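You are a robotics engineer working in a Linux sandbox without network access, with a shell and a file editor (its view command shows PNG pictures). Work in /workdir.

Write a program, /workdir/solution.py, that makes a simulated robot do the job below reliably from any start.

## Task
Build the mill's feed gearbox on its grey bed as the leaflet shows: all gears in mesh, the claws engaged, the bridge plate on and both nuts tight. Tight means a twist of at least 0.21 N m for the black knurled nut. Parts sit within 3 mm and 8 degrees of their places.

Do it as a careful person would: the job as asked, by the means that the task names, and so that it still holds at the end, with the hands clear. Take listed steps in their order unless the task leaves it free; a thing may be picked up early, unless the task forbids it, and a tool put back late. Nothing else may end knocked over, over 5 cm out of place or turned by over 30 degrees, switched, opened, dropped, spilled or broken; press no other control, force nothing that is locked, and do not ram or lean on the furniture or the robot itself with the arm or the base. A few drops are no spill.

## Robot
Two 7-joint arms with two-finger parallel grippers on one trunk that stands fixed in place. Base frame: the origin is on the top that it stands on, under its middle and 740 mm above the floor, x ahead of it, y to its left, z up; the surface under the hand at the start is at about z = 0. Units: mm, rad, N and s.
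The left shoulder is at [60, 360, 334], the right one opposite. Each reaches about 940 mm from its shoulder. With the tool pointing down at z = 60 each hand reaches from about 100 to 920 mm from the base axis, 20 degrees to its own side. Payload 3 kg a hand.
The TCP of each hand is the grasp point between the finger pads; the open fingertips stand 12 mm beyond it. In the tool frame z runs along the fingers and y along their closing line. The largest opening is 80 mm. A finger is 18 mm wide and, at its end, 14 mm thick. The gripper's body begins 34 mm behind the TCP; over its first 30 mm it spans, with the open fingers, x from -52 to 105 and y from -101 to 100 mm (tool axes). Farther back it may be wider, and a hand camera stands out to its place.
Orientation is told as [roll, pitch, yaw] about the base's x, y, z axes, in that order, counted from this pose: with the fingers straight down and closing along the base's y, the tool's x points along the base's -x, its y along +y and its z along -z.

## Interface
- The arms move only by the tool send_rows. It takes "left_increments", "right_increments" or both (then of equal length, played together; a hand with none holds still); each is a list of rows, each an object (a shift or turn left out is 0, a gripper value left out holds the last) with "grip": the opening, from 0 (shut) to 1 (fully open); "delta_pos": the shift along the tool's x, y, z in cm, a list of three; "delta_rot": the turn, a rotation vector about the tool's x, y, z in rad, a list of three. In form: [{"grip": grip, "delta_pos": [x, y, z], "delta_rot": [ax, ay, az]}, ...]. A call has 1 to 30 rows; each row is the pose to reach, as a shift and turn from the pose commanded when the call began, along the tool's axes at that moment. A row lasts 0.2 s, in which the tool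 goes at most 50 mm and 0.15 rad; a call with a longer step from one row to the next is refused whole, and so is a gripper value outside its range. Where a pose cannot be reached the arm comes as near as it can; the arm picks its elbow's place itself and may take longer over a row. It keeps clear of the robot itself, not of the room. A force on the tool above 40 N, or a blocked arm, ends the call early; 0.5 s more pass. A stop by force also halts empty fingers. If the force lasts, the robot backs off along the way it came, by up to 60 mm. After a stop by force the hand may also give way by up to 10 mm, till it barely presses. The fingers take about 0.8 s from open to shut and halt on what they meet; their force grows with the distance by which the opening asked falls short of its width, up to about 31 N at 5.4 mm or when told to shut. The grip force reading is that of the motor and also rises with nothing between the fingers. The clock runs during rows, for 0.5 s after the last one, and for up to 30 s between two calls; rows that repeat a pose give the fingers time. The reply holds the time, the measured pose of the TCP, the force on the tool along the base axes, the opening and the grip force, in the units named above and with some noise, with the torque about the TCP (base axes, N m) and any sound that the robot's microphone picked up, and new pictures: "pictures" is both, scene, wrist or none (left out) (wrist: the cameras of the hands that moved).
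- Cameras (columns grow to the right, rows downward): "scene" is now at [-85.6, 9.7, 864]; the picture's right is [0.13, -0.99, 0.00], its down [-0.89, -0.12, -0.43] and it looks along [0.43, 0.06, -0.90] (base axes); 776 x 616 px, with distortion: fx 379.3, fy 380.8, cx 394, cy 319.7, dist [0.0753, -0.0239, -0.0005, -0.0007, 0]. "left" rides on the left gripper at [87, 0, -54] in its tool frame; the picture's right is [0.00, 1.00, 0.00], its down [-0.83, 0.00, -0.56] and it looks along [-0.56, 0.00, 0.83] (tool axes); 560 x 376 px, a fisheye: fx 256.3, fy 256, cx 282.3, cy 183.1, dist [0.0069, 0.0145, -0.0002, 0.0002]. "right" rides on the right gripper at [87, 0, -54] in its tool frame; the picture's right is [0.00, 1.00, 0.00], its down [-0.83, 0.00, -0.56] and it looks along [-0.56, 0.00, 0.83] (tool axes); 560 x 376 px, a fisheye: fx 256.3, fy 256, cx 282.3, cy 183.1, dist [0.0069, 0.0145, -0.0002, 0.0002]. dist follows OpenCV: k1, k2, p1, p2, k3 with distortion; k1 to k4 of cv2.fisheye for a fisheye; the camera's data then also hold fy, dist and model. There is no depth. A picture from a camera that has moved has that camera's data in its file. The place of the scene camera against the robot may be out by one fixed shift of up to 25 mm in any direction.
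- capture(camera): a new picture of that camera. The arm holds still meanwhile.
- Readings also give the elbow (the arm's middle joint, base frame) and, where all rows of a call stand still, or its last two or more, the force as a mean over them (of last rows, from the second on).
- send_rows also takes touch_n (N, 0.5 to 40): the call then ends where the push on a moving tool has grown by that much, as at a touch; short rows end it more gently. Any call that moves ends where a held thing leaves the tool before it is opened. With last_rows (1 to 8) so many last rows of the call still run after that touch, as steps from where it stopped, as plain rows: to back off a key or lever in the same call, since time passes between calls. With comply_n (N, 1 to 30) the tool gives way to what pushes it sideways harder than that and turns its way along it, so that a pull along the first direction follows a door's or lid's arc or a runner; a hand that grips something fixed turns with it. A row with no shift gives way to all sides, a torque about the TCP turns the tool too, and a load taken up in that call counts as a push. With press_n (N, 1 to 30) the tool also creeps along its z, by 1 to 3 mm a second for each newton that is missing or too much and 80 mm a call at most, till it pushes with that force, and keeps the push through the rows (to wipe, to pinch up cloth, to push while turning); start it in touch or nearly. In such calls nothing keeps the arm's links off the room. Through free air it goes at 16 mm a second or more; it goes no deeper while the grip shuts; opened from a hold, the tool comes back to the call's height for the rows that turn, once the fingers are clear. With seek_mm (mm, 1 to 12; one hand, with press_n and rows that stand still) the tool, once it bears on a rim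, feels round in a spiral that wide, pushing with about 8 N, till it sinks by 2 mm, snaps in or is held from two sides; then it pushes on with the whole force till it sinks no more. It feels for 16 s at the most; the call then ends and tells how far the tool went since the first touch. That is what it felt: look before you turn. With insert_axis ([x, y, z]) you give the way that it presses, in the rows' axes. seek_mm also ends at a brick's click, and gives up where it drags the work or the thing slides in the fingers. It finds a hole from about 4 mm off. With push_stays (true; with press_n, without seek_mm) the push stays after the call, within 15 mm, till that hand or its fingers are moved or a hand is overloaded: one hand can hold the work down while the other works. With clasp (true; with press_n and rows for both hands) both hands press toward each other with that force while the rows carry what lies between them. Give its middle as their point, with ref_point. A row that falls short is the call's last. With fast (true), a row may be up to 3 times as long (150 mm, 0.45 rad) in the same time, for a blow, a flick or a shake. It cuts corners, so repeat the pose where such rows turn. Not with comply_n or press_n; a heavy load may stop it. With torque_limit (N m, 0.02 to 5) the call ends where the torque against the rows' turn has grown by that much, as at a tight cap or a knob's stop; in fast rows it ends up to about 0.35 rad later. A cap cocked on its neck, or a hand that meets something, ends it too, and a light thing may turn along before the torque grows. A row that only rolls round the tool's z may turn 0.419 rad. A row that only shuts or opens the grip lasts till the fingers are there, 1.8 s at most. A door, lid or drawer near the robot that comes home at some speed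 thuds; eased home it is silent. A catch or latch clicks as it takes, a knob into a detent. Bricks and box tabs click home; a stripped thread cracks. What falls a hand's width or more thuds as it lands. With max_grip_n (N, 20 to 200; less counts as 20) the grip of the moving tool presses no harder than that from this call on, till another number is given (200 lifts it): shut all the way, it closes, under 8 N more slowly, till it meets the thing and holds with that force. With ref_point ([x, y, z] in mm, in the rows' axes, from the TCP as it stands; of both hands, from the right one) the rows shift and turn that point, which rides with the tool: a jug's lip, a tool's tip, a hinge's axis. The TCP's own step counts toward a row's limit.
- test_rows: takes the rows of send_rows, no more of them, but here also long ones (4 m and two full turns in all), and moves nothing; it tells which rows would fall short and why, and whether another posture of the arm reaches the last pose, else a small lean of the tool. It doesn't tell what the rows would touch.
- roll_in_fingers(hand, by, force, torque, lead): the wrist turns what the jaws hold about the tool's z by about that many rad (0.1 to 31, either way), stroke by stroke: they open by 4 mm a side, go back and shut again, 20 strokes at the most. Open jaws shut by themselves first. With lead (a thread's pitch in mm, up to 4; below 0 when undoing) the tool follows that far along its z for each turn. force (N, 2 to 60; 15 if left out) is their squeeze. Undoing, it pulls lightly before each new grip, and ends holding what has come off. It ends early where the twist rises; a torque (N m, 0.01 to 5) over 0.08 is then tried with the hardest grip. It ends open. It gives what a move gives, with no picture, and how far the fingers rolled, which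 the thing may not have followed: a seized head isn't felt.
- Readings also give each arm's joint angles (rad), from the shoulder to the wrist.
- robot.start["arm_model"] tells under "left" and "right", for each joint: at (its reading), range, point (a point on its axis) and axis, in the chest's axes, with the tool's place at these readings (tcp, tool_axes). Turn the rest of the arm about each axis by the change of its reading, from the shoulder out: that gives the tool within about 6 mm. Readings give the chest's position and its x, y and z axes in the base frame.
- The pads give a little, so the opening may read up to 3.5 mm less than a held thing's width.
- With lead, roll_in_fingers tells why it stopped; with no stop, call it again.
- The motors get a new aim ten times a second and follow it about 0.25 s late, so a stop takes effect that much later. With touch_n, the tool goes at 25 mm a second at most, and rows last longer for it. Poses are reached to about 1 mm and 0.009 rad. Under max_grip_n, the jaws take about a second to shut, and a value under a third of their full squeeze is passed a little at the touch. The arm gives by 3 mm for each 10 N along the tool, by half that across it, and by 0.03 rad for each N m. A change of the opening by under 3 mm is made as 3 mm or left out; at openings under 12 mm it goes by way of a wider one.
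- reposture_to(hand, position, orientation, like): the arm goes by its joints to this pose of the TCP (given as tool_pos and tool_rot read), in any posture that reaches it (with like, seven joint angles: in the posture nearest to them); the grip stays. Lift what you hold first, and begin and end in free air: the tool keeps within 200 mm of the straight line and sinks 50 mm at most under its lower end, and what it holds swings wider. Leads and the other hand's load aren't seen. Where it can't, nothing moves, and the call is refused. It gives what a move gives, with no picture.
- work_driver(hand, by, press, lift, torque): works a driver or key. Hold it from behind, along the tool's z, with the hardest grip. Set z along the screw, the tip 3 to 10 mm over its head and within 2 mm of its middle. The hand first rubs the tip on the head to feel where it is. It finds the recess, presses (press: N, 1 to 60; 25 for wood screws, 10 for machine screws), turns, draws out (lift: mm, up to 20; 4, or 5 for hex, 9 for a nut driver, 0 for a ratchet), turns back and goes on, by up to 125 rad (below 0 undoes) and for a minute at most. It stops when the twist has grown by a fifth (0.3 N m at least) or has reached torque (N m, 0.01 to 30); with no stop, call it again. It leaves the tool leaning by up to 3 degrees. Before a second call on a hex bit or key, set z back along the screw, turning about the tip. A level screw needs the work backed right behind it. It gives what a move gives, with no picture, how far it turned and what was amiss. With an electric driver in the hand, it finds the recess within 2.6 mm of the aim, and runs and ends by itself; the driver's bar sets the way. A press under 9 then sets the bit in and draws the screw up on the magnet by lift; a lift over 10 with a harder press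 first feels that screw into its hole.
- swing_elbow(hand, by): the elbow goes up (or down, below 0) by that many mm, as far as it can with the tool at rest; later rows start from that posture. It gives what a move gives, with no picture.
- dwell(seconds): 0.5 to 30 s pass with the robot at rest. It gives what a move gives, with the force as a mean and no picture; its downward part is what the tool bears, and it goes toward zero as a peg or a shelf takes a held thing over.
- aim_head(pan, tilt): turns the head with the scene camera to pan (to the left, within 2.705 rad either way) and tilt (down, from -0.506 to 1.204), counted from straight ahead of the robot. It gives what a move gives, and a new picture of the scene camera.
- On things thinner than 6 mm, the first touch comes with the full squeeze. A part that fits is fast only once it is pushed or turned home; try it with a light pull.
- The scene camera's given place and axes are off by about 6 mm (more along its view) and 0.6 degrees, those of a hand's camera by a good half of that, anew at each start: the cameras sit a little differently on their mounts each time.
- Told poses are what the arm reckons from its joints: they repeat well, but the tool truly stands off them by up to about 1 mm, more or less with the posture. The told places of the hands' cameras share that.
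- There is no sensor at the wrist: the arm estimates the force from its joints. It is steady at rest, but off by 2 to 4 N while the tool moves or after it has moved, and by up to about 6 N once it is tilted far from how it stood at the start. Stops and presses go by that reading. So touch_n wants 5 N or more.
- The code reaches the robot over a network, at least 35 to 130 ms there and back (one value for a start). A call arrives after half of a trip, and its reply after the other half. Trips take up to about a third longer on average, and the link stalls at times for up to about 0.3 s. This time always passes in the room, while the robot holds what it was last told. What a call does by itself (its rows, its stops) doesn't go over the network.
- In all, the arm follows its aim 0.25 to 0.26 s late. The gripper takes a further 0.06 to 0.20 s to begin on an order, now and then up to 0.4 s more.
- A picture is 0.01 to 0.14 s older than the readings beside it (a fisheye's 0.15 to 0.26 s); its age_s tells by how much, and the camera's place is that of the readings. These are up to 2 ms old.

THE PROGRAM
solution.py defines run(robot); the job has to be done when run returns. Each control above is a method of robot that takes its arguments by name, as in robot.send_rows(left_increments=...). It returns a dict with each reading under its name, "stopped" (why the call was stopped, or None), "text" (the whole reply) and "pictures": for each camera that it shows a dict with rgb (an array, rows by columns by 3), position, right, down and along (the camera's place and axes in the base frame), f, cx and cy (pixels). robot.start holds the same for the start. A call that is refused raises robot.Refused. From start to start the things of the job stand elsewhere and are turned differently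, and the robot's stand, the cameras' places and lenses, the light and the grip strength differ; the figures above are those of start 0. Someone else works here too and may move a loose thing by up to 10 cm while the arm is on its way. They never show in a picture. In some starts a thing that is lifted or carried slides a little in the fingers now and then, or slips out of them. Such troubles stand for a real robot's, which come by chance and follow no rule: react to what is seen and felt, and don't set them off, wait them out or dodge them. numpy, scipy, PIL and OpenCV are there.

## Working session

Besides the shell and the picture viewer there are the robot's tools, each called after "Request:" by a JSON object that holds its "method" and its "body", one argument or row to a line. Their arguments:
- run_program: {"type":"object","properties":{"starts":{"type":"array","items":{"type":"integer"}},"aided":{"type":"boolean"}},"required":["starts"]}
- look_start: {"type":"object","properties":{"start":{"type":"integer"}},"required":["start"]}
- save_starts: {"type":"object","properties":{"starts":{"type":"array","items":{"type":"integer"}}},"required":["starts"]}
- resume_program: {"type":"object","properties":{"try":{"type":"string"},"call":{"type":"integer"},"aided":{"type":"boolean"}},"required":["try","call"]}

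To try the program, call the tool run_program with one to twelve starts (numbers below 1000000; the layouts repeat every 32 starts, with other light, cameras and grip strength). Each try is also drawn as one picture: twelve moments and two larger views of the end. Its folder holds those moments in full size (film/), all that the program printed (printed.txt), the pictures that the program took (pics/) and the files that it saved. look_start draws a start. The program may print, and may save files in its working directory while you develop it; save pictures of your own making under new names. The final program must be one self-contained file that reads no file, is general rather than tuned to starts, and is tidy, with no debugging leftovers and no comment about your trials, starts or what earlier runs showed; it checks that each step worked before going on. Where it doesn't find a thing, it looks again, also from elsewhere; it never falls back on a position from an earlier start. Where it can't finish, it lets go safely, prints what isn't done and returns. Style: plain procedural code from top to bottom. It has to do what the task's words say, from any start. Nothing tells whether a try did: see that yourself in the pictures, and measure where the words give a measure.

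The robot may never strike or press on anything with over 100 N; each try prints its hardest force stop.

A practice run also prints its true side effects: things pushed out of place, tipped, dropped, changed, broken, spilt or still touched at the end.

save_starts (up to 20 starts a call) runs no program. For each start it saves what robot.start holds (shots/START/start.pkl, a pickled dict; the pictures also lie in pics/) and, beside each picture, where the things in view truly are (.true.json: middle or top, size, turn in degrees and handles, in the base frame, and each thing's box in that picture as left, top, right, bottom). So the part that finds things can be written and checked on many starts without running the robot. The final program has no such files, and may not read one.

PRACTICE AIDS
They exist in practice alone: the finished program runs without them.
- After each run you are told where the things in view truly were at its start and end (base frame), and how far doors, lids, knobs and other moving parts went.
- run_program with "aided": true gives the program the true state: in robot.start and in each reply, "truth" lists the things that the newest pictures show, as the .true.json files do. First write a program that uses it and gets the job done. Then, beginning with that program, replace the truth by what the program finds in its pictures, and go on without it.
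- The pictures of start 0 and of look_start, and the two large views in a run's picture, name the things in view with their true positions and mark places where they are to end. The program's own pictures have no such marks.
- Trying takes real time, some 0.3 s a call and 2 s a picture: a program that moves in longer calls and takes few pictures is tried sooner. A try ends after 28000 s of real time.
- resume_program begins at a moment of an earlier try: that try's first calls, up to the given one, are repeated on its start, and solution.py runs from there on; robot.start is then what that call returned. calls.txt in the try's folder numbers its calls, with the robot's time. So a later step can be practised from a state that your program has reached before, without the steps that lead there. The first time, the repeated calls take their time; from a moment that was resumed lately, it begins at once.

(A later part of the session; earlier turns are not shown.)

Request:
{"method": "run_program", "body": {
  "starts": [0]
}}

```text
start 0: the program ran to its end; ended at 19 s after 48 calls; force stops 0; side effects: none; picture: runs/005_start0/film.png
truly, at the start (base frame, mm): steel axle middle [319.0, 351.0, 44.0], turned -88.0 degrees; flanged bush middle [502.0, 222.0, 24.0], turned -8.0 degrees; steel axle middle [321.0, 311.0, 44.0], turned -88.0 degrees; flanged bush middle [173.0, 123.0, 24.0], turned -66.0 degrees; steel axle middle [322.0, 271.0, 44.0], turned -88.0 degrees; flanged bush middle [94.0, 195.0, 24.0], turned 75.0 degrees; black gear middle [432.0, -227.0, 21.0], turned -122.0 degrees; steel gear middle [469.0, 13.0, 12.0], turned -164.0 degrees; brass gear middle [216.0, -275.0, 12.0], turned 147.0 degrees; short spacer middle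 [241.0, -96.0, 12.0], turned 103.0 degrees; cream gear middle [357.0, -55.0, 9.0], turned 50.0 degrees; blue pillar middle [417.0, 114.0, 24.0], turned -20.0 degrees; blue pillar middle [375.0, 176.0, 24.0], turned -37.0 degrees; bridge plate middle [503.0, -209.0, 5.0], turned 91.0 degrees; black knurled nut middle [372.0, -221.0, 9.0], turned 86.0 degrees; black knurled nut middle [339.0, -324.0, 9.0], turned -27.0 degrees
truly, at the end (base frame, mm): steel axle middle [319.0, 351.0, 44.0], turned -88.0 degrees; flanged bush middle [502.0, 222.0, 24.0], turned -8.0 degrees; steel axle middle [321.0, 311.0, 44.0], turned -88.0 degrees; flanged bush middle [173.0, 123.0, 24.0], turned -66.0 degrees; steel axle middle [322.0, 271.0, 44.0], turned -88.0 degrees; flanged bush middle [94.0, 195.0, 24.0], turned 75.0 degrees; black gear middle [432.0, -227.0, 21.0], turned -122.0 degrees; steel gear middle [469.0, 13.0, 12.0], turned -164.0 degrees; brass gear middle [216.0, -275.0, 12.0], turned 147.0 degrees; short spacer middle [241.0, -96.0, 12.0], turned 103.0 degrees; cream gear middle [357.0, -55.0, 9.0], turned 50.0 degrees; blue pillar middle [417.0, 114.0, 24.0], turned -20.0 degrees; blue pillar middle [375.0, 176.0, 24.0], turned -37.0 degrees; bridge plate middle [503.0, -209.0, 5.0], turned 91.0 degrees; black knurled nut middle [372.0, -221.0, 9.0], turned 86.0 degrees; black knurled nut middle [339.0, -324.0, 9.0], turned -27.0 degrees
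ase axes)"} right hand would fall short: row 1 (row 1: the arm would meet the robot's body; short by 191.0 mm and 1.518 rad; no clear posture reaches the last pose from here; it does with the tool turned by [-0.175, 0.192, 0.0] rad about the base axes) 0.34
120 0 {'right hand would fall short': "row 1 (row 1: the arm would meet the robot's body; short by 211.0 mm and 0.0 rad; no clear posture reaches the last pose from here)"} right hand would fall short: row 1 (row 1: the arm would meet the robot's body; short by 211.0 mm and 0.0 rad; no clear posture reaches the last pose from here) 0.23
120 1.57 {'right hand would fall short': "row 1 (row 1: the arm would meet the robot's body; short by 216.0 mm and 0.82 rad; no clear posture reaches the last pose from here)"} right hand would fall short: row 1 (row 1: the arm would meet the robot's body; short by 216.0 mm and 0.82 rad; no clear posture reaches the last pose from here) 0.23
120 -1.57 {'right hand would fall short': "row 1 (row 1: the arm would meet the robot's body; short by 212.0 mm and 0.803 rad; no clear posture reaches the last pose from here)"} right hand would fall short: row 1 (row 1: the arm would meet the robot's body; short by 212.0 mm and 0.803 rad; no clear posture reaches the last pose from here) 0.22
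120 3.1 {'right hand would fall short': "row 1 (row 1: the arm would meet the robot's body; short by 217.0 mm and 1.641 rad; no clear posture reaches the last pose from here)"} right hand would fall short: row 1 (row 1: the arm would meet the robot's body; short by 217.0 mm and 1.641 rad; no clear posture reaches the last pose from here) 0.34
[ 2.21658895e-16  9.98262917e-01 -7.72732043e-02]
t: 8.7
left_tool_pos: [449.6, 150.1, 329.6]
left_tool_rot: [0.0, 0.0, 0.002]
left_wrist_force: [0.7, -1.2, 1.0]
left_torque: [0.15, 0.24, 0.01]
left_gripper_width: 80.1
left_grasp_force: 0.1
left_joint angles: [0.243, -0.321, 0.237, 2.412, 0.086, 1.042, 0.428]
left_elbow: [32.9, 347.2, 659.1]
right_tool_pos: [430.3, -33.5, 414.8]
right_tool_rot: [-0.002, -0.9, 1.573]
right_wrist_force: [0.6, -1.6, 0.8]
right_torque: [-0.1, 0.22, 0.12]
right_gripper_width: 80.1
right_grasp_force: 0.1
right_joint angles: [1.326, -0.55, -0.682, 2.51, 0.674, 0.597, -1.426]
right_elbow: [83.8, -480.1, 637.0]
chest position: [0.0, 0.2, 334.0]
chest axes: [[1.0, 0.0001, 0.0], [-0.0001, 1.0, 0.0], [0.0, 0.0, 1.0]]
head pan, tilt: [0.129, 1.121]
1 14.4 80.1 0.1
0.5 15.7 39.9 0.1
0.3 16.8 24.0 0.0
0.125 18.0 9.9 0.0
0 19.1 0.0 24.7
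```

```bash
cd /workdir; head -28 runs/005_start0/printed.txt | sed 's/{.*}//' | cut -c1-260; cat > tmp/a.py <<'E'
import pickle,numpy as np,cv2
L=lambda n,h:pickle.load(open(f'runs/005_start0/{n}.pkl','rb'))['pictures'][h]['rgb'][::-1,::-1]
ims=[L('hand%d'%k,'right') for k in range(4)]+[L('fing%d'%k,'left') for k in range(5)]
cv2.imwrite('tmp/m2.png',np.vstack([np.hstack(ims[i:i+3]) for i in (0,3,6)])[:,:,::-1])
E
python3 tmp/a.py
```

```text
300 0  every row is in reach 0.09
300 1.57  every row is in reach 0.12
300 -1.57  every row is in reach 0.11
300 3.1  every row is in reach 0.13
270 0  every row is in reach 0.19
270 1.57  every row is in reach 0.26
270 -1.57  every row is in reach 0.24
270 3.1  right hand would fall short: row 1 (row 1: joint 3, 7 at its end (1 is at the shoulder); short by 20.0 mm and 0.157 rad; another posture of the arm reaches the last pose) 0.4
240 0  every row is in reach 0.21
240 1.57  every row is in reach 0.25
240 -1.57  every row is in reach 0.13
240 3.1  right hand would fall short: row 1 (row 1: joint 4, 7 at its end (1 is at the shoulder); short by 30.0 mm and 0.262 rad; another posture of the arm reaches the last pose) 0.36
210 0  right hand would fall short: row 1 (row 1: the arm would meet the robot's body; short by 98.0 mm and 0.0 rad; another posture of the arm reaches the last pose) 0.24
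210 1.57  right hand would fall short: row 1 (row 1: the arm would meet the robot's body; short by 99.0 mm and 0.419 rad; another posture of the arm reaches the last pose) 0.24
210 -1.57  right hand would fall short: row 1 (row 1: the arm would meet the robot's body; short by 99.0 mm and 0.436 rad; another posture of the arm reaches the last pose) 0.26
210 3.1  right hand would fall short: row 1 (row 1: the arm would meet the robot's body; short by 99.0 mm and 0.855 rad; another posture of the arm reaches the last pose) 0.33
180 0  right hand would fall short: row 1 (row 1: the arm would meet the robot's body; short by 151.0 mm and 0.0 rad; no clear posture reaches the last pose from here; it does with the tool turned by [-0.367, 0.367, 0.0] rad about the base axes) 0.2
180 1.57  right hand would fall short: row 1 (row 1: the arm would meet the robot's body; short by 165.0 mm and 0.698 rad; no clear posture reaches the last pose from here; it does with the tool turned by [-0.367, 0.367, 0.0] rad about the base axes) 0.32
180 -1.57  right hand would fall short: row 1 (row 1: the arm would meet the robot's body; short by 150.0 mm and 0.628 rad; no clear posture reaches the last pose from here; it does with the tool turned by [0.0, 0.524, 0.0] rad about the base axes) 0.75
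180 3.1  right hand would fall short: row 1 (row 1: the arm would meet the robot's body; short by 150.0 mm and 1.257 rad; another posture of the arm reaches the last pose) 0.41
150 0  right hand would fall short: row 1 (row 1: the arm would meet the robot's body; short by 184.0 mm and 0.0 rad; no clear posture reaches the last pose from here) 0.3
150 1.57  right hand would fall short: row 1 (row 1: the arm would meet the robot's body; short by 192.0 mm and 0.768 rad; no clear posture reaches the last pose from here) 0.23
150 -1.57  right hand would fall short: row 1 (row 1: the arm would meet the robot's body; short by 184.0 mm and 0.733 rad; no clear posture reaches the last pose from here) 0.22
150 3.1  right hand would fall short: row 1 (row 1: the arm would meet the robot's body; short by 191.0 mm and 1.518 rad; no clear posture reaches the last pose from here; it does with the tool turned by [-0.175, 0.192, 0.0] rad about the base axes) 0.34
120 0  right hand would fall short: row 1 (row 1: the arm would meet the robot's body; short by 211.0 mm and 0.0 rad; no clear posture reaches the last pose from here) 0.23
120 1.57  right hand would fall short: row 1 (row 1: the arm would meet the robot's body; short by 216.0 mm and 0.82 rad; no clear posture reaches the last pose from here) 0.23
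120 -1.57  right hand would fall short: row 1 (row 1: the arm would meet the robot's body; short by 212.0 mm and 0.803 rad; no clear posture reaches the last pose from here) 0.22
120 3.1  right hand would fall short: row 1 (row 1: the arm would meet the robot's body; short by 217.0 mm and 1.641 rad; no clear posture reaches the last pose from here) 0.34
```

View /workdir/tmp/m2.png

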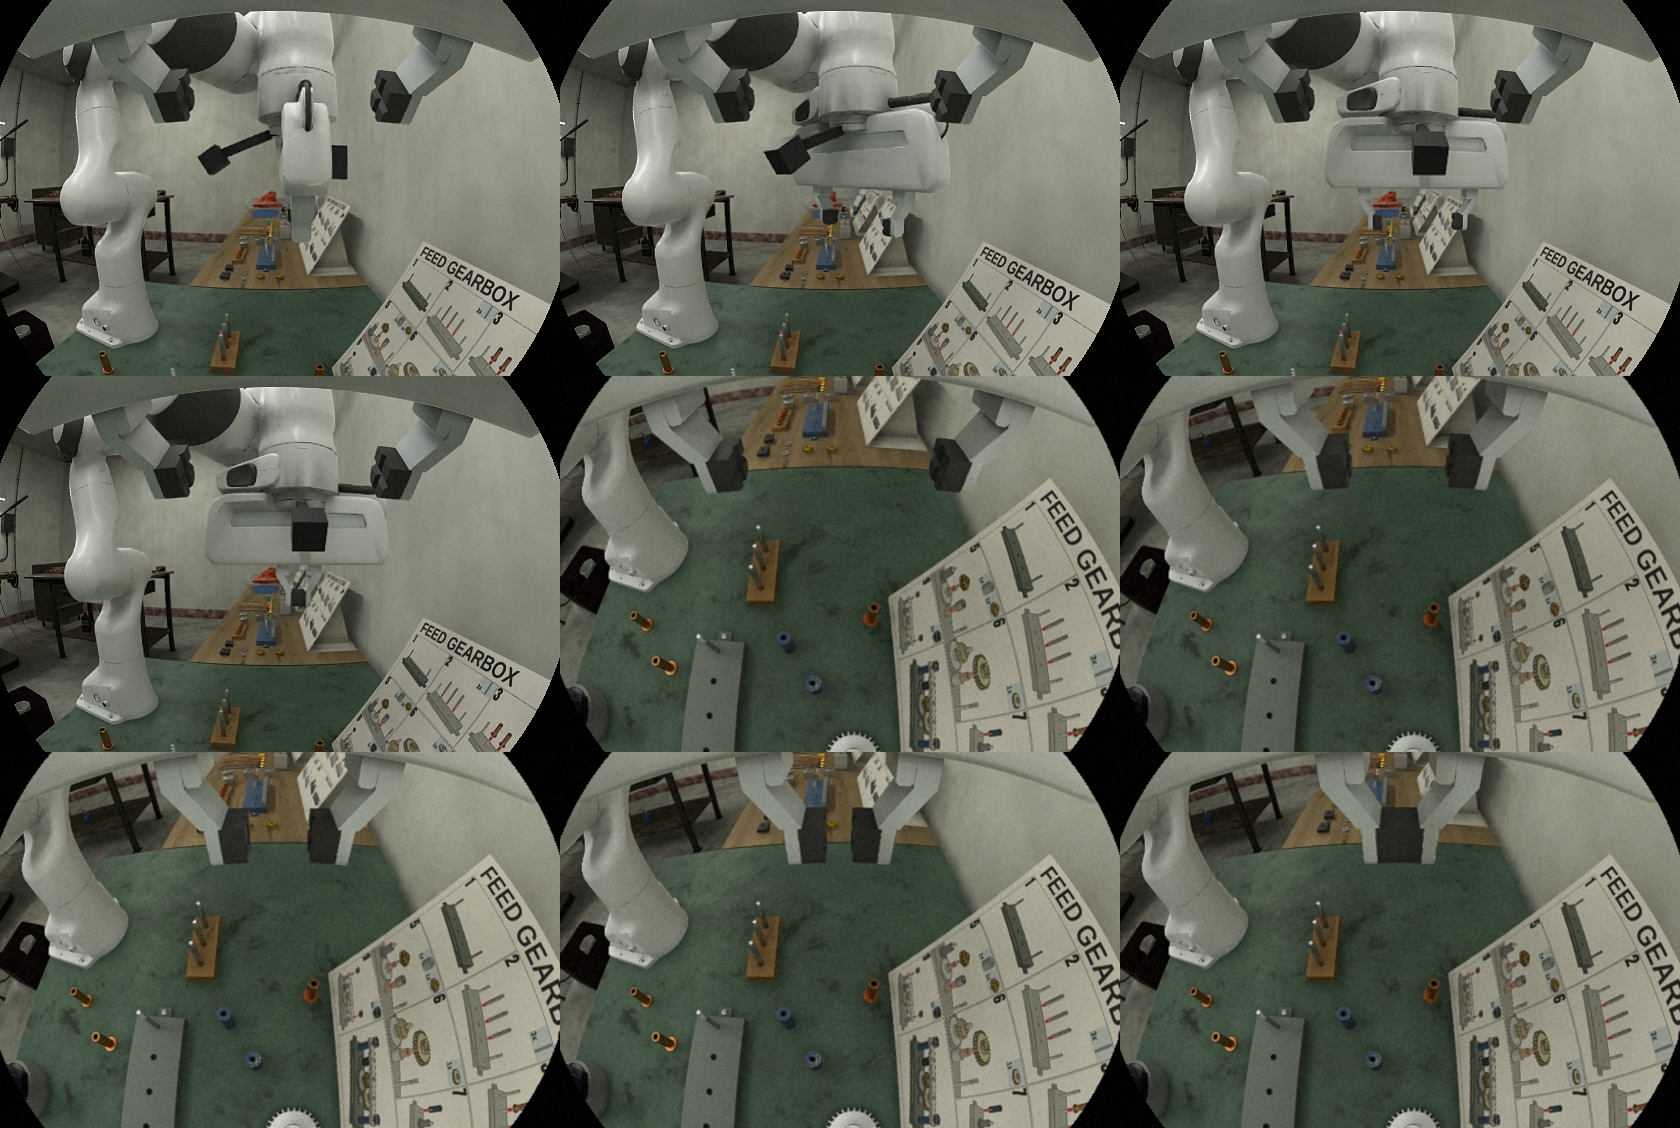

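```bash
cd /workdir; mkdir -p src; cat > src/x_kin.py <<'E'
import numpy as np, cv2, pickle, time
from scipy.spatial.transform import Rotation
S={}
DOWN=np.diag([-1.,1.,-1.])
def turn(axis,angle):
    x,y,z=axis
    k=np.array([[0,-z,y],[z,0,-x],[-y,x,0.]])
    return np.eye(3)+np.sin(angle)*k+(1-np.cos(angle))*k@k
def tool_axes(yaw,tilt=0.):
    return turn((0,0,1),yaw)@turn((0,1,0),tilt)@DOWN
def rotvec(m): return cv2.Rodrigues(m)[0].ravel()
def wrap(a,period=2*np.pi): return (a+period/2)%period-period/2
def call(name,**kw):
    r=getattr(S['robot'],name)(**kw)
    if 'left_tool_pos' in r: S['r']=r
    return r
def pose(h):
    r=S['r']; return np.array(r[h+'_tool_pos']), Rotation.from_euler('xyz',r[h+'_tool_rot']).as_matrix()@DOWN
def shoulder(h):
    return np.array(S['start']['arm_model'][h]['point'][0])+S['start']['chest position']
def forward(h,q):
    m=S['start']['arm_model'][h]
    R=np.eye(3); t=np.array(S['start']['chest position'],float)
    pts=[];axs=[]
    for a,p,d in zip(np.array(m['axis']),np.array(m['point']),q-np.array(m['at'])):
        pts.append(R@p+t); axs.append(R@a)
        Rj=turn(a/np.linalg.norm(a),d)
        t=t+R@(p-Rj@p); R=R@Rj
    return R@m['tcp']+t, R@np.array(m['tool_axes']).T, np.array(pts),np.array(axs)
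def posture(h,pos,axes):
    side=1 if h=='right' else -1
    d=pos-shoulder(h)
    th=np.arctan2(d[1],d[0])
    psi=np.arctan2(-axes[0,1],axes[1,1])-th
    q=np.array([side*th,0.2,0,2.2,0,0.75,wrap(-side*psi+0.785)-0.785])
    free=[0,1,3,4,5,6]
    for _ in range(30):
        p,R,pts,axs=forward(h,q)
        e=np.r_[(pos-p)/300,rotvec(axes@R.T)]
        if np.abs(e).max()<1e-3: break
        J=np.vstack([np.cross(axs,p-pts).T/300,axs.T])[:,free]
        dq=np.linalg.solve(J.T@J+1e-4*np.eye(6),J.T@e)
        q[free]+=dq*min(1,0.5/np.abs(dq).max())
    else: return None
    q[6]=wrap(q[6]+0.785)-0.785
    lim=np.array(S['start']['arm_model'][h]['range'])
    return q if np.all((q>lim[:,0]+.03)&(q<lim[:,1]-.03)) else None
def go(h,pos,axes):
    pos=np.array(pos,float)
    q=posture(h,pos,axes)
    if q is None: print('no IK',h,pos); return None
    try:
        return call('reposture_to',hand=h,position=pos.tolist(),orientation=Rotation.from_matrix(axes@DOWN).as_euler('xyz').tolist(),like=q.tolist())
    except S['robot'].Refused as e:
        print('refused',h,pos,e); return None
def slide(h,pos,axes,grip=None,step=30,hold=0,**kw):
    p0,Ra=pose(h)
    d=Ra.T@(np.array(pos,float)-p0); w=rotvec(Ra.T@axes)
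    n=int(max(1,np.ceil(np.linalg.norm(d)/step),np.ceil(np.linalg.norm(w)/.13)))
    rows=[{'delta_pos':(d*(i/n)/10).tolist(),'delta_rot':(w*i/n).tolist()} for i in list(range(1,n+1))+[n]*hold]
    if grip is not None:
        for x in rows: x['grip']=grip
    r=call('send_rows',**{h+'_increments':rows},**kw)
    return r
def snap(h,name):
    r=call('capture',camera=h)
    pickle.dump({'pic':r['pictures'][h],'truth':r.get('truth'),'pose':pose(h),'r':{k:v for k,v in S['r'].items() if k not in('pictures','truth')},'hand':h},open(name+'.pkl','wb'))
    return r
def polar(h,th,r,z):
    return np.r_[shoulder(h)[:2]+r*np.array([np.cos(th),np.sin(th)]),z]
def park(h):
    th=1.4 if h=='left' else -1.4
    return go(h,polar(h,th,480,380),tool_axes(th))
def begin(robot):
    S['robot']=robot;S['start']=S['r']=robot.start
E
cat src/x_kin.py > solution.py; cat >> solution.py <<'E'
def run(robot):
    begin(robot)
    t0=time.time()
    park('left')
    for h,s in (('right',-1),('left',1)):
        k=0
        for r_,z,tilt,ths in ((400,300,.45,(1.3,.65,0,-.6,-1.2)),(520,290,.25,(-1.0,-.5,0,.6))):
            for th in ths:
                if go(h,polar(h,s*th,r_,z),tool_axes(s*th,tilt)): snap(h,f'sv_{h}{k}')
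                k+=1
        park(h)
    print(S['r']['text'],time.time()-t0)
E
```

```text
(no output)
```

Request:
{"method": "run_program", "body": {
  "starts": [0,21],
  "aided": true
}}

```text
start 0: the program ran to its end; ended at 43 s after 39 calls; force stops 0; side effects: none; picture: runs/006_start0/film.png
truly, at the start (base frame, mm): steel axle middle [319.0, 351.0, 44.0], turned -88.0 degrees; flanged bush middle [502.0, 222.0, 24.0], turned -8.0 degrees; steel axle middle [321.0, 311.0, 44.0], turned -88.0 degrees; flanged bush middle [173.0, 123.0, 24.0], turned -66.0 degrees; steel axle middle [322.0, 271.0, 44.0], turned -88.0 degrees; flanged bush middle [94.0, 195.0, 24.0], turned 75.0 degrees; black gear middle [432.0, -227.0, 21.0], turned -122.0 degrees; steel gear middle [469.0, 13.0, 12.0], turned -164.0 degrees; brass gear middle [216.0, -275.0, 12.0], turned 147.0 degrees; short spacer middle [241.0, -96.0, 12.0], turned 103.0 degrees; cream gear middle [357.0, -55.0, 9.0], turned 50.0 degrees; blue pillar middle [417.0, 114.0, 24.0], turned -20.0 degrees; blue pillar middle [375.0, 176.0, 24.0], turned -37.0 degrees; bridge plate middle [503.0, -209.0, 5.0], turned 91.0 degrees; black knurled nut middle [372.0, -221.0, 9.0], turned 86.0 degrees; black knurled nut middle [339.0, -324.0, 9.0], turned -27.0 degrees
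truly, at the end (base frame, mm): steel axle middle [319.0, 351.0, 44.0], turned -88.0 degrees; flanged bush middle [502.0, 222.0, 24.0], turned -8.0 degrees; steel axle middle [321.0, 311.0, 44.0], turned -88.0 degrees; flanged bush middle [173.0, 123.0, 24.0], turned -66.0 degrees; steel axle middle [322.0, 271.0, 44.0], turned -88.0 degrees; flanged bush middle [94.0, 195.0, 24.0], turned 75.0 degrees; black gear middle [432.0, -227.0, 21.0], turned -122.0 degrees; steel gear middle [469.0, 13.0, 12.0], turned -164.0 degrees; brass gear middle [216.0, -275.0, 12.0], turned 147.0 degrees; short spacer middle [241.0, -96.0, 12.0], turned 103.0 degrees; cream gear middle [357.0, -55.0, 9.0], turned 50.0 degrees; blue pillar middle [417.0, 114.0, 24.0], turned -20.0 degrees; blue pillar middle [375.0, 176.0, 24.0], turned -37.0 degrees; bridge plate middle [503.0, -209.0, 5.0], turned 91.0 degrees; black knurled nut middle [372.0, -221.0, 9.0], turned 86.0 degrees; black knurled nut middle [339.0, -324.0, 9.0], turned -27.0 degrees
t: 42.8
left_tool_pos: [140.1, 833.6, 380.1]
left_tool_rot: [0.002, -0.003, 1.4]
left_wrist_force: [0.5, -1.3, -0.2]
left_torque: [0.28, 0.21, -0.03]
left_gripper_width: 80.1
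left_grasp_force: 0.1
left_joint angles: [-1.351, -0.237, -0.047, 2.21, -0.014, 1.168, 0.007]
left_elbow: [57.0, 366.0, 660.8]
right_tool_pos: [142.6, -832.5, 379.9]
right_tool_rot: [0.002, 0.002, -1.399]
right_wrist_force: [0.2, 0.3, 0.3]
right_torque: [-0.09, -0.02, 0.03]
right_gripper_width: 80.1
right_grasp_force: 0.0
right_joint angles: [-1.346, -0.237, -0.051, 2.208, -0.01, 1.171, 0.01]
right_elbow: [56.7, -367.0, 661.0]
chest position: [0.0, 0.2, 334.0]
chest axes: [[1.0, 0.0002, 0.0], [-0.0002, 1.0, 0.0], [0.0, 0.0, 1.0]]
head pan, tilt: [0.129, 1.121] 35.53019857406616

start 21: the program ran to its end; ended at 43 s after 39 calls; force stops 2, the hardest at 40 N; side effects: none; picture: runs/006_start21/film.png
truly, at the start (base frame, mm): steel axle middle [246.0, 811.0, 44.0], turned -87.0 degrees; flanged bush middle [161.0, 703.0, 24.0], turned 12.0 degrees; steel axle middle [249.0, 771.0, 44.0], turned -87.0 degrees; flanged bush middle [127.0, 630.0, 24.0], turned -63.0 degrees; steel axle middle [251.0, 731.0, 44.0], turned -87.0 degrees; flanged bush middle [330.0, 738.0, 24.0], turned -64.0 degrees; steel gear middle [189.0, 290.0, 12.0], turned 164.0 degrees; brass gear middle [103.0, 468.0, 12.0], turned 163.0 degrees; short spacer middle [355.0, 197.0, 12.0], turned -129.0 degrees; cream gear middle [468.0, 521.0, 9.0], turned -89.0 degrees; blue pillar middle [475.0, 594.0, 24.0], turned -55.0 degrees; blue pillar middle [43.0, 745.0, 24.0], turned -152.0 degrees; bridge plate middle [362.0, 540.0, 5.0], turned -103.0 degrees; black knurled nut middle [209.0, 607.0, 9.0], turned 53.0 degrees; black knurled nut middle [403.0, 745.0, 9.0], turned 58.0 degrees; axle stand middle [249.0, 771.0, 10.0], turned -87.0 degrees
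truly, at the end (base frame, mm): steel axle middle [246.0, 811.0, 44.0], turned -87.0 degrees; flanged bush middle [161.0, 703.0, 24.0], turned 12.0 degrees; steel axle middle [249.0, 771.0, 44.0], turned -87.0 degrees; flanged bush middle [127.0, 630.0, 24.0], turned -63.0 degrees; steel axle middle [251.0, 731.0, 44.0], turned -87.0 degrees; flanged bush middle [330.0, 738.0, 24.0], turned -64.0 degrees; steel gear middle [189.0, 290.0, 12.0], turned 164.0 degrees; brass gear middle [103.0, 468.0, 12.0], turned 163.0 degrees; short spacer middle [355.0, 197.0, 12.0], turned -129.0 degrees; cream gear middle [468.0, 521.0, 9.0], turned -89.0 degrees; blue pillar middle [475.0, 594.0, 24.0], turned -55.0 degrees; blue pillar middle [43.0, 745.0, 24.0], turned -152.0 degrees; bridge plate middle [362.0, 540.0, 5.0], turned -103.0 degrees; black knurled nut middle [209.0, 607.0, 9.0], turned 53.0 degrees; black knurled nut middle [403.0, 745.0, 9.0], turned 58.0 degrees; axle stand middle [249.0, 771.0, 10.0], turned -87.0 degrees
t: 42.8
left_tool_pos: [142.6, 832.7, 378.8]
left_tool_rot: [0.0, 0.001, 1.4]
left_wrist_force: [0.5, -0.8, -2.7]
left_torque: [-0.02, -0.01, -0.06]
left_gripper_width: 80.1
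left_grasp_force: 0.0
left_joint angles: [-1.349, -0.236, -0.045, 2.208, -0.012, 1.171, 0.012]
left_elbow: [58.1, 367.0, 660.9]
right_tool_pos: [488.0, -649.9, 288.1]
right_tool_rot: [-0.038, 0.25, -0.595]
right_wrist_force: [-0.3, 1.6, 0.6]
right_torque: [-0.24, -0.03, -0.06]
right_gripper_width: 80.1
right_grasp_force: 0.0
right_joint angles: [-0.511, 0.096, -0.073, 2.025, -0.031, 1.271, 0.017]
right_elbow: [154.9, -420.1, 640.7]
chest position: [-0.0, -0.0, 334.0]
chest axes: [[1.0, 0.0, 0.0], [0.0, 1.0, 0.0], [0.0, 0.0, 1.0]]
stops so far: 2, the hardest at 40 N 36.80638408660889
```

View /workdir/runs/006_start21/film.png

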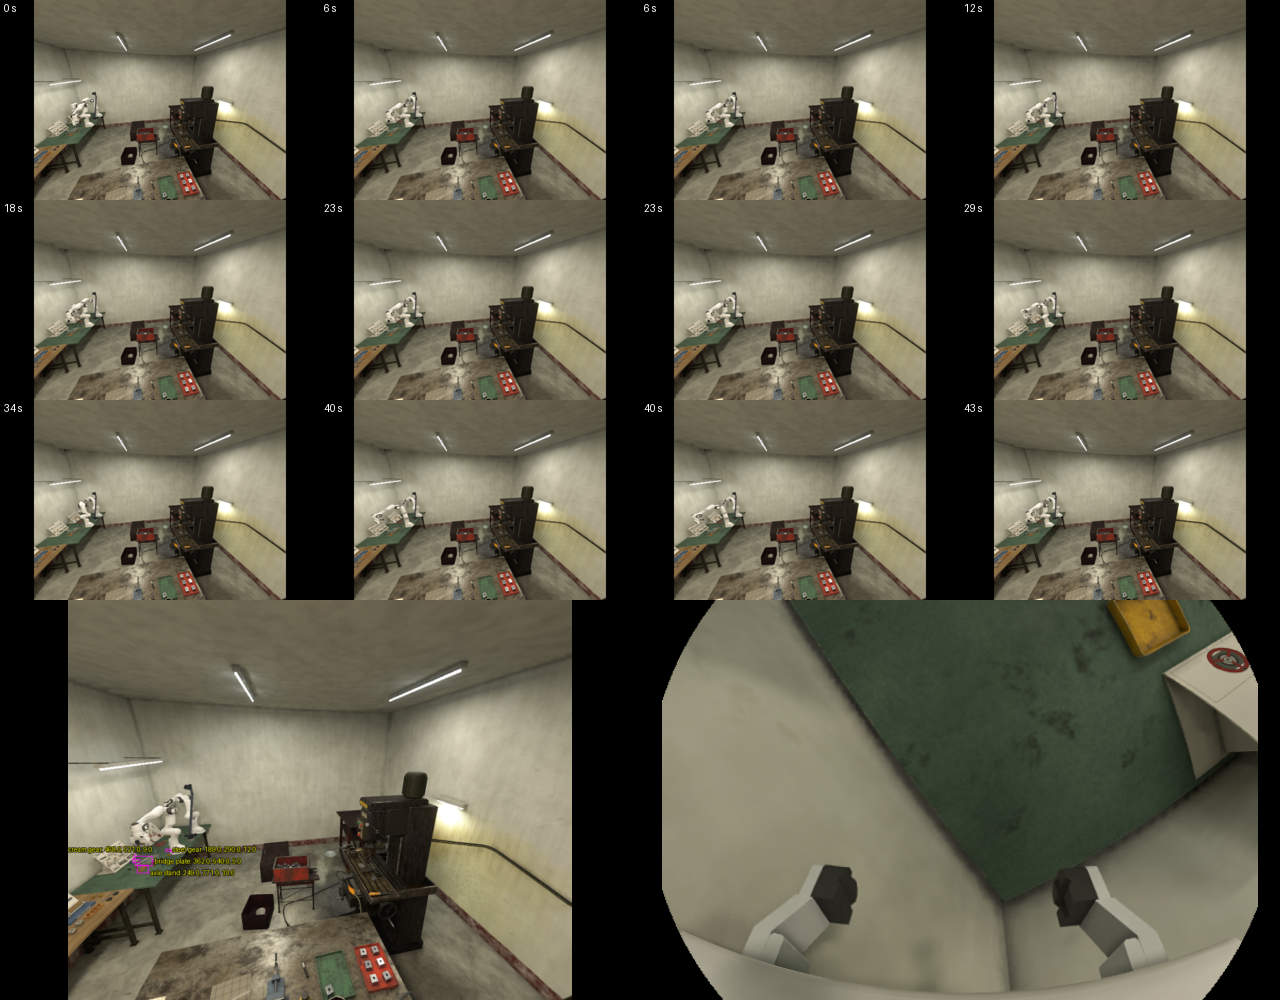

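```bash
cd /workdir; cat runs/006_start21/calls.txt | head -24; cat > svm.py <<'E'
import pickle,numpy as np,cv2,sys,glob
d=sys.argv[1]
fs=sorted(glob.glob(d+'/'+sys.argv[2]+'*.pkl'))
ims=[]
for f in fs:
    im=pickle.load(open(f,'rb'))['pic']['rgb'][::-1,::-1].copy()
    cv2.putText(im,f.split('/')[-1][:-4],(5,20),0,0.6,(255,255,0),1); ims.append(im)
while len(ims)%3: ims.append(ims[0]*0)
cv2.imwrite('tmp/m2.png',np.vstack([np.hstack(ims[i:i+3]) for i in range(0,len(ims),3)])[:,:,::-1])
E
python3 svm.py runs/006_start21 sv_right
```

```text
1 2.9 s reposture_to
2 5.9 s reposture_to
3 6.0 s capture
4 7.1 s reposture_to
5 7.1 s capture
6 9.7 s reposture_to
7 9.8 s capture
8 11.5 s reposture_to
9 11.6 s capture
10 14.0 s reposture_to
11 14.1 s capture
12 16.0 s reposture_to
13 16.1 s capture
14 17.7 s reposture_to
15 17.7 s capture
16 20.1 s reposture_to
17 20.1 s capture
18 21.8 s reposture_to
19 21.9 s capture
20 22.8 s reposture_to
21 24.1 s reposture_to
22 24.2 s capture
23 26.8 s reposture_to
24 26.9 s capture
```

View /workdir/tmp/m2.png

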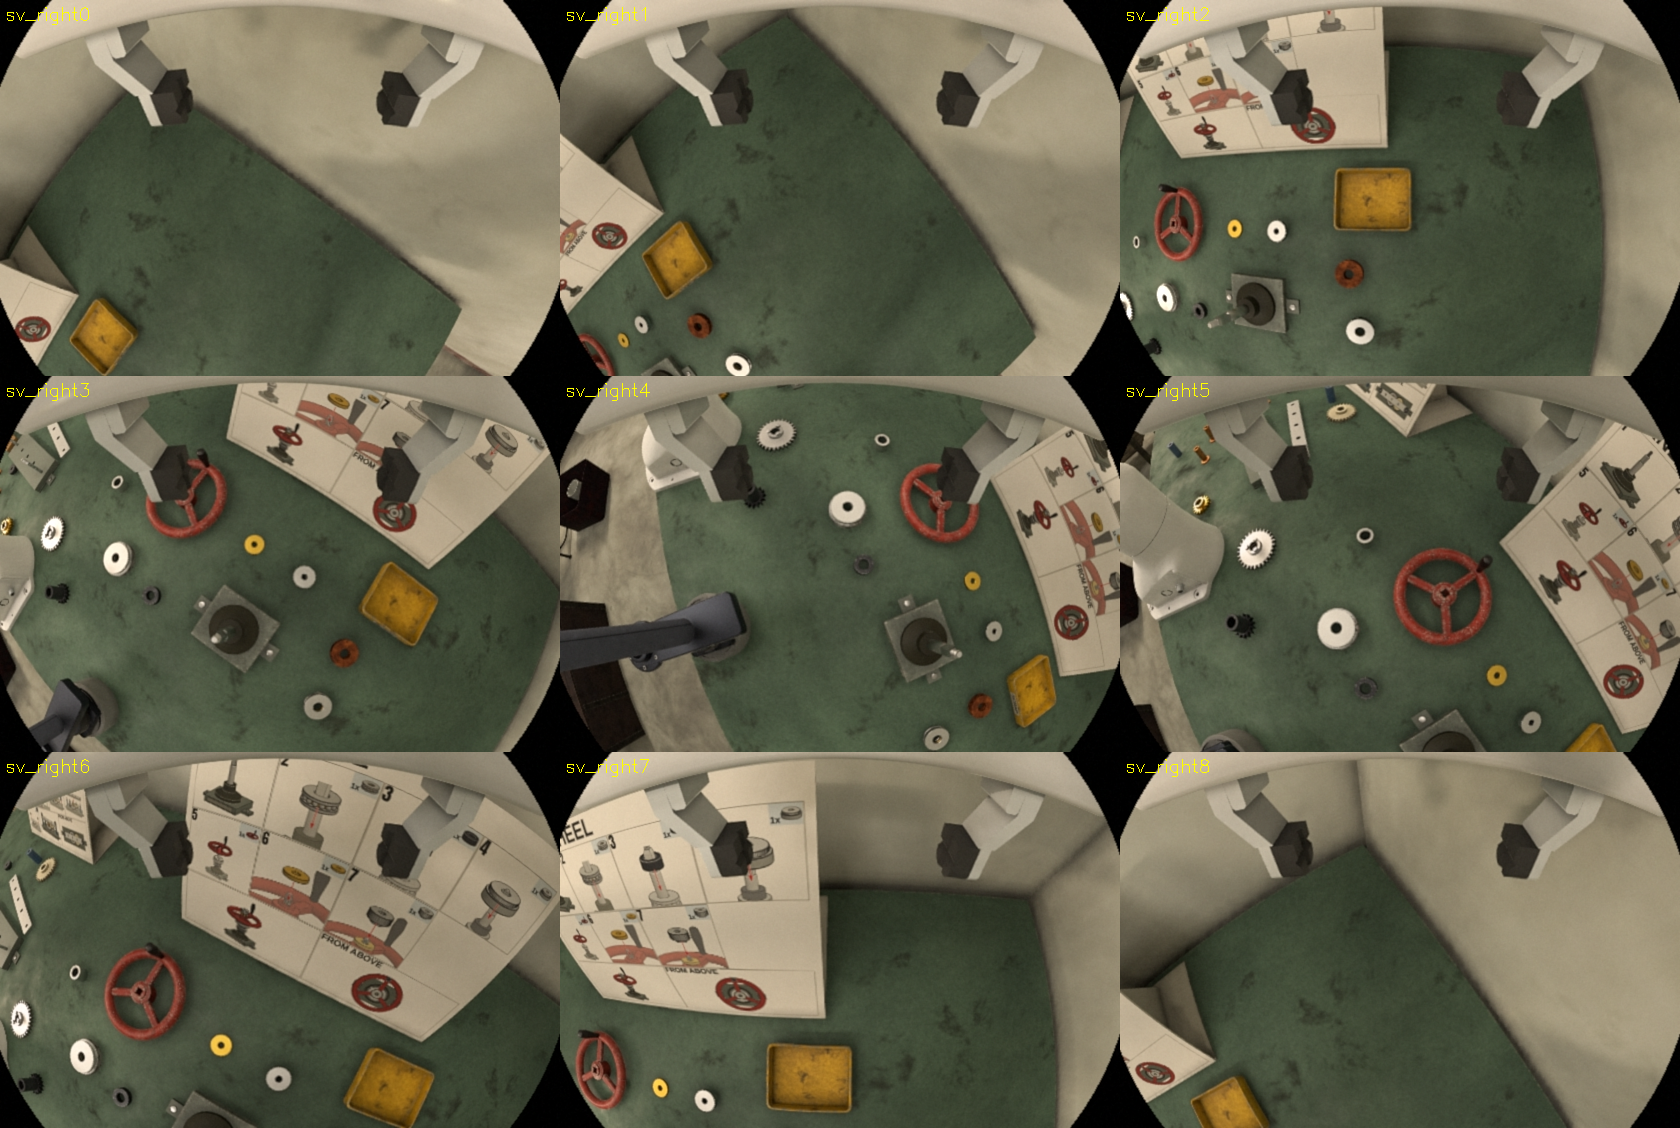

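```bash
cd /workdir; cat src/x_kin.py > solution.py; cat >> solution.py <<'E'
def run(robot):
    begin(robot)
    park('left')
    for h,rings in (('right',((400,300,.45,(-.4,.1,.65,1.2)),(520,290,.25,(1.0,.5,0)))),('left',((400,300,.45,(1.5,1.0,.45,-.1,-.65,-1.2)),(520,290,.25,(-1.0,-.5,0,.6))))):
        k=0
        for r_,z,tilt,ths in rings:
            for th in ths:
                if go(h,polar(h,th,r_,z),tool_axes(th,tilt)): snap(h,f'sv_{h}{k}')
                k+=1
        if h=='right': go(h,polar(h,-.4,400,350),tool_axes(-.4))
E
```

```text
(no output)
```

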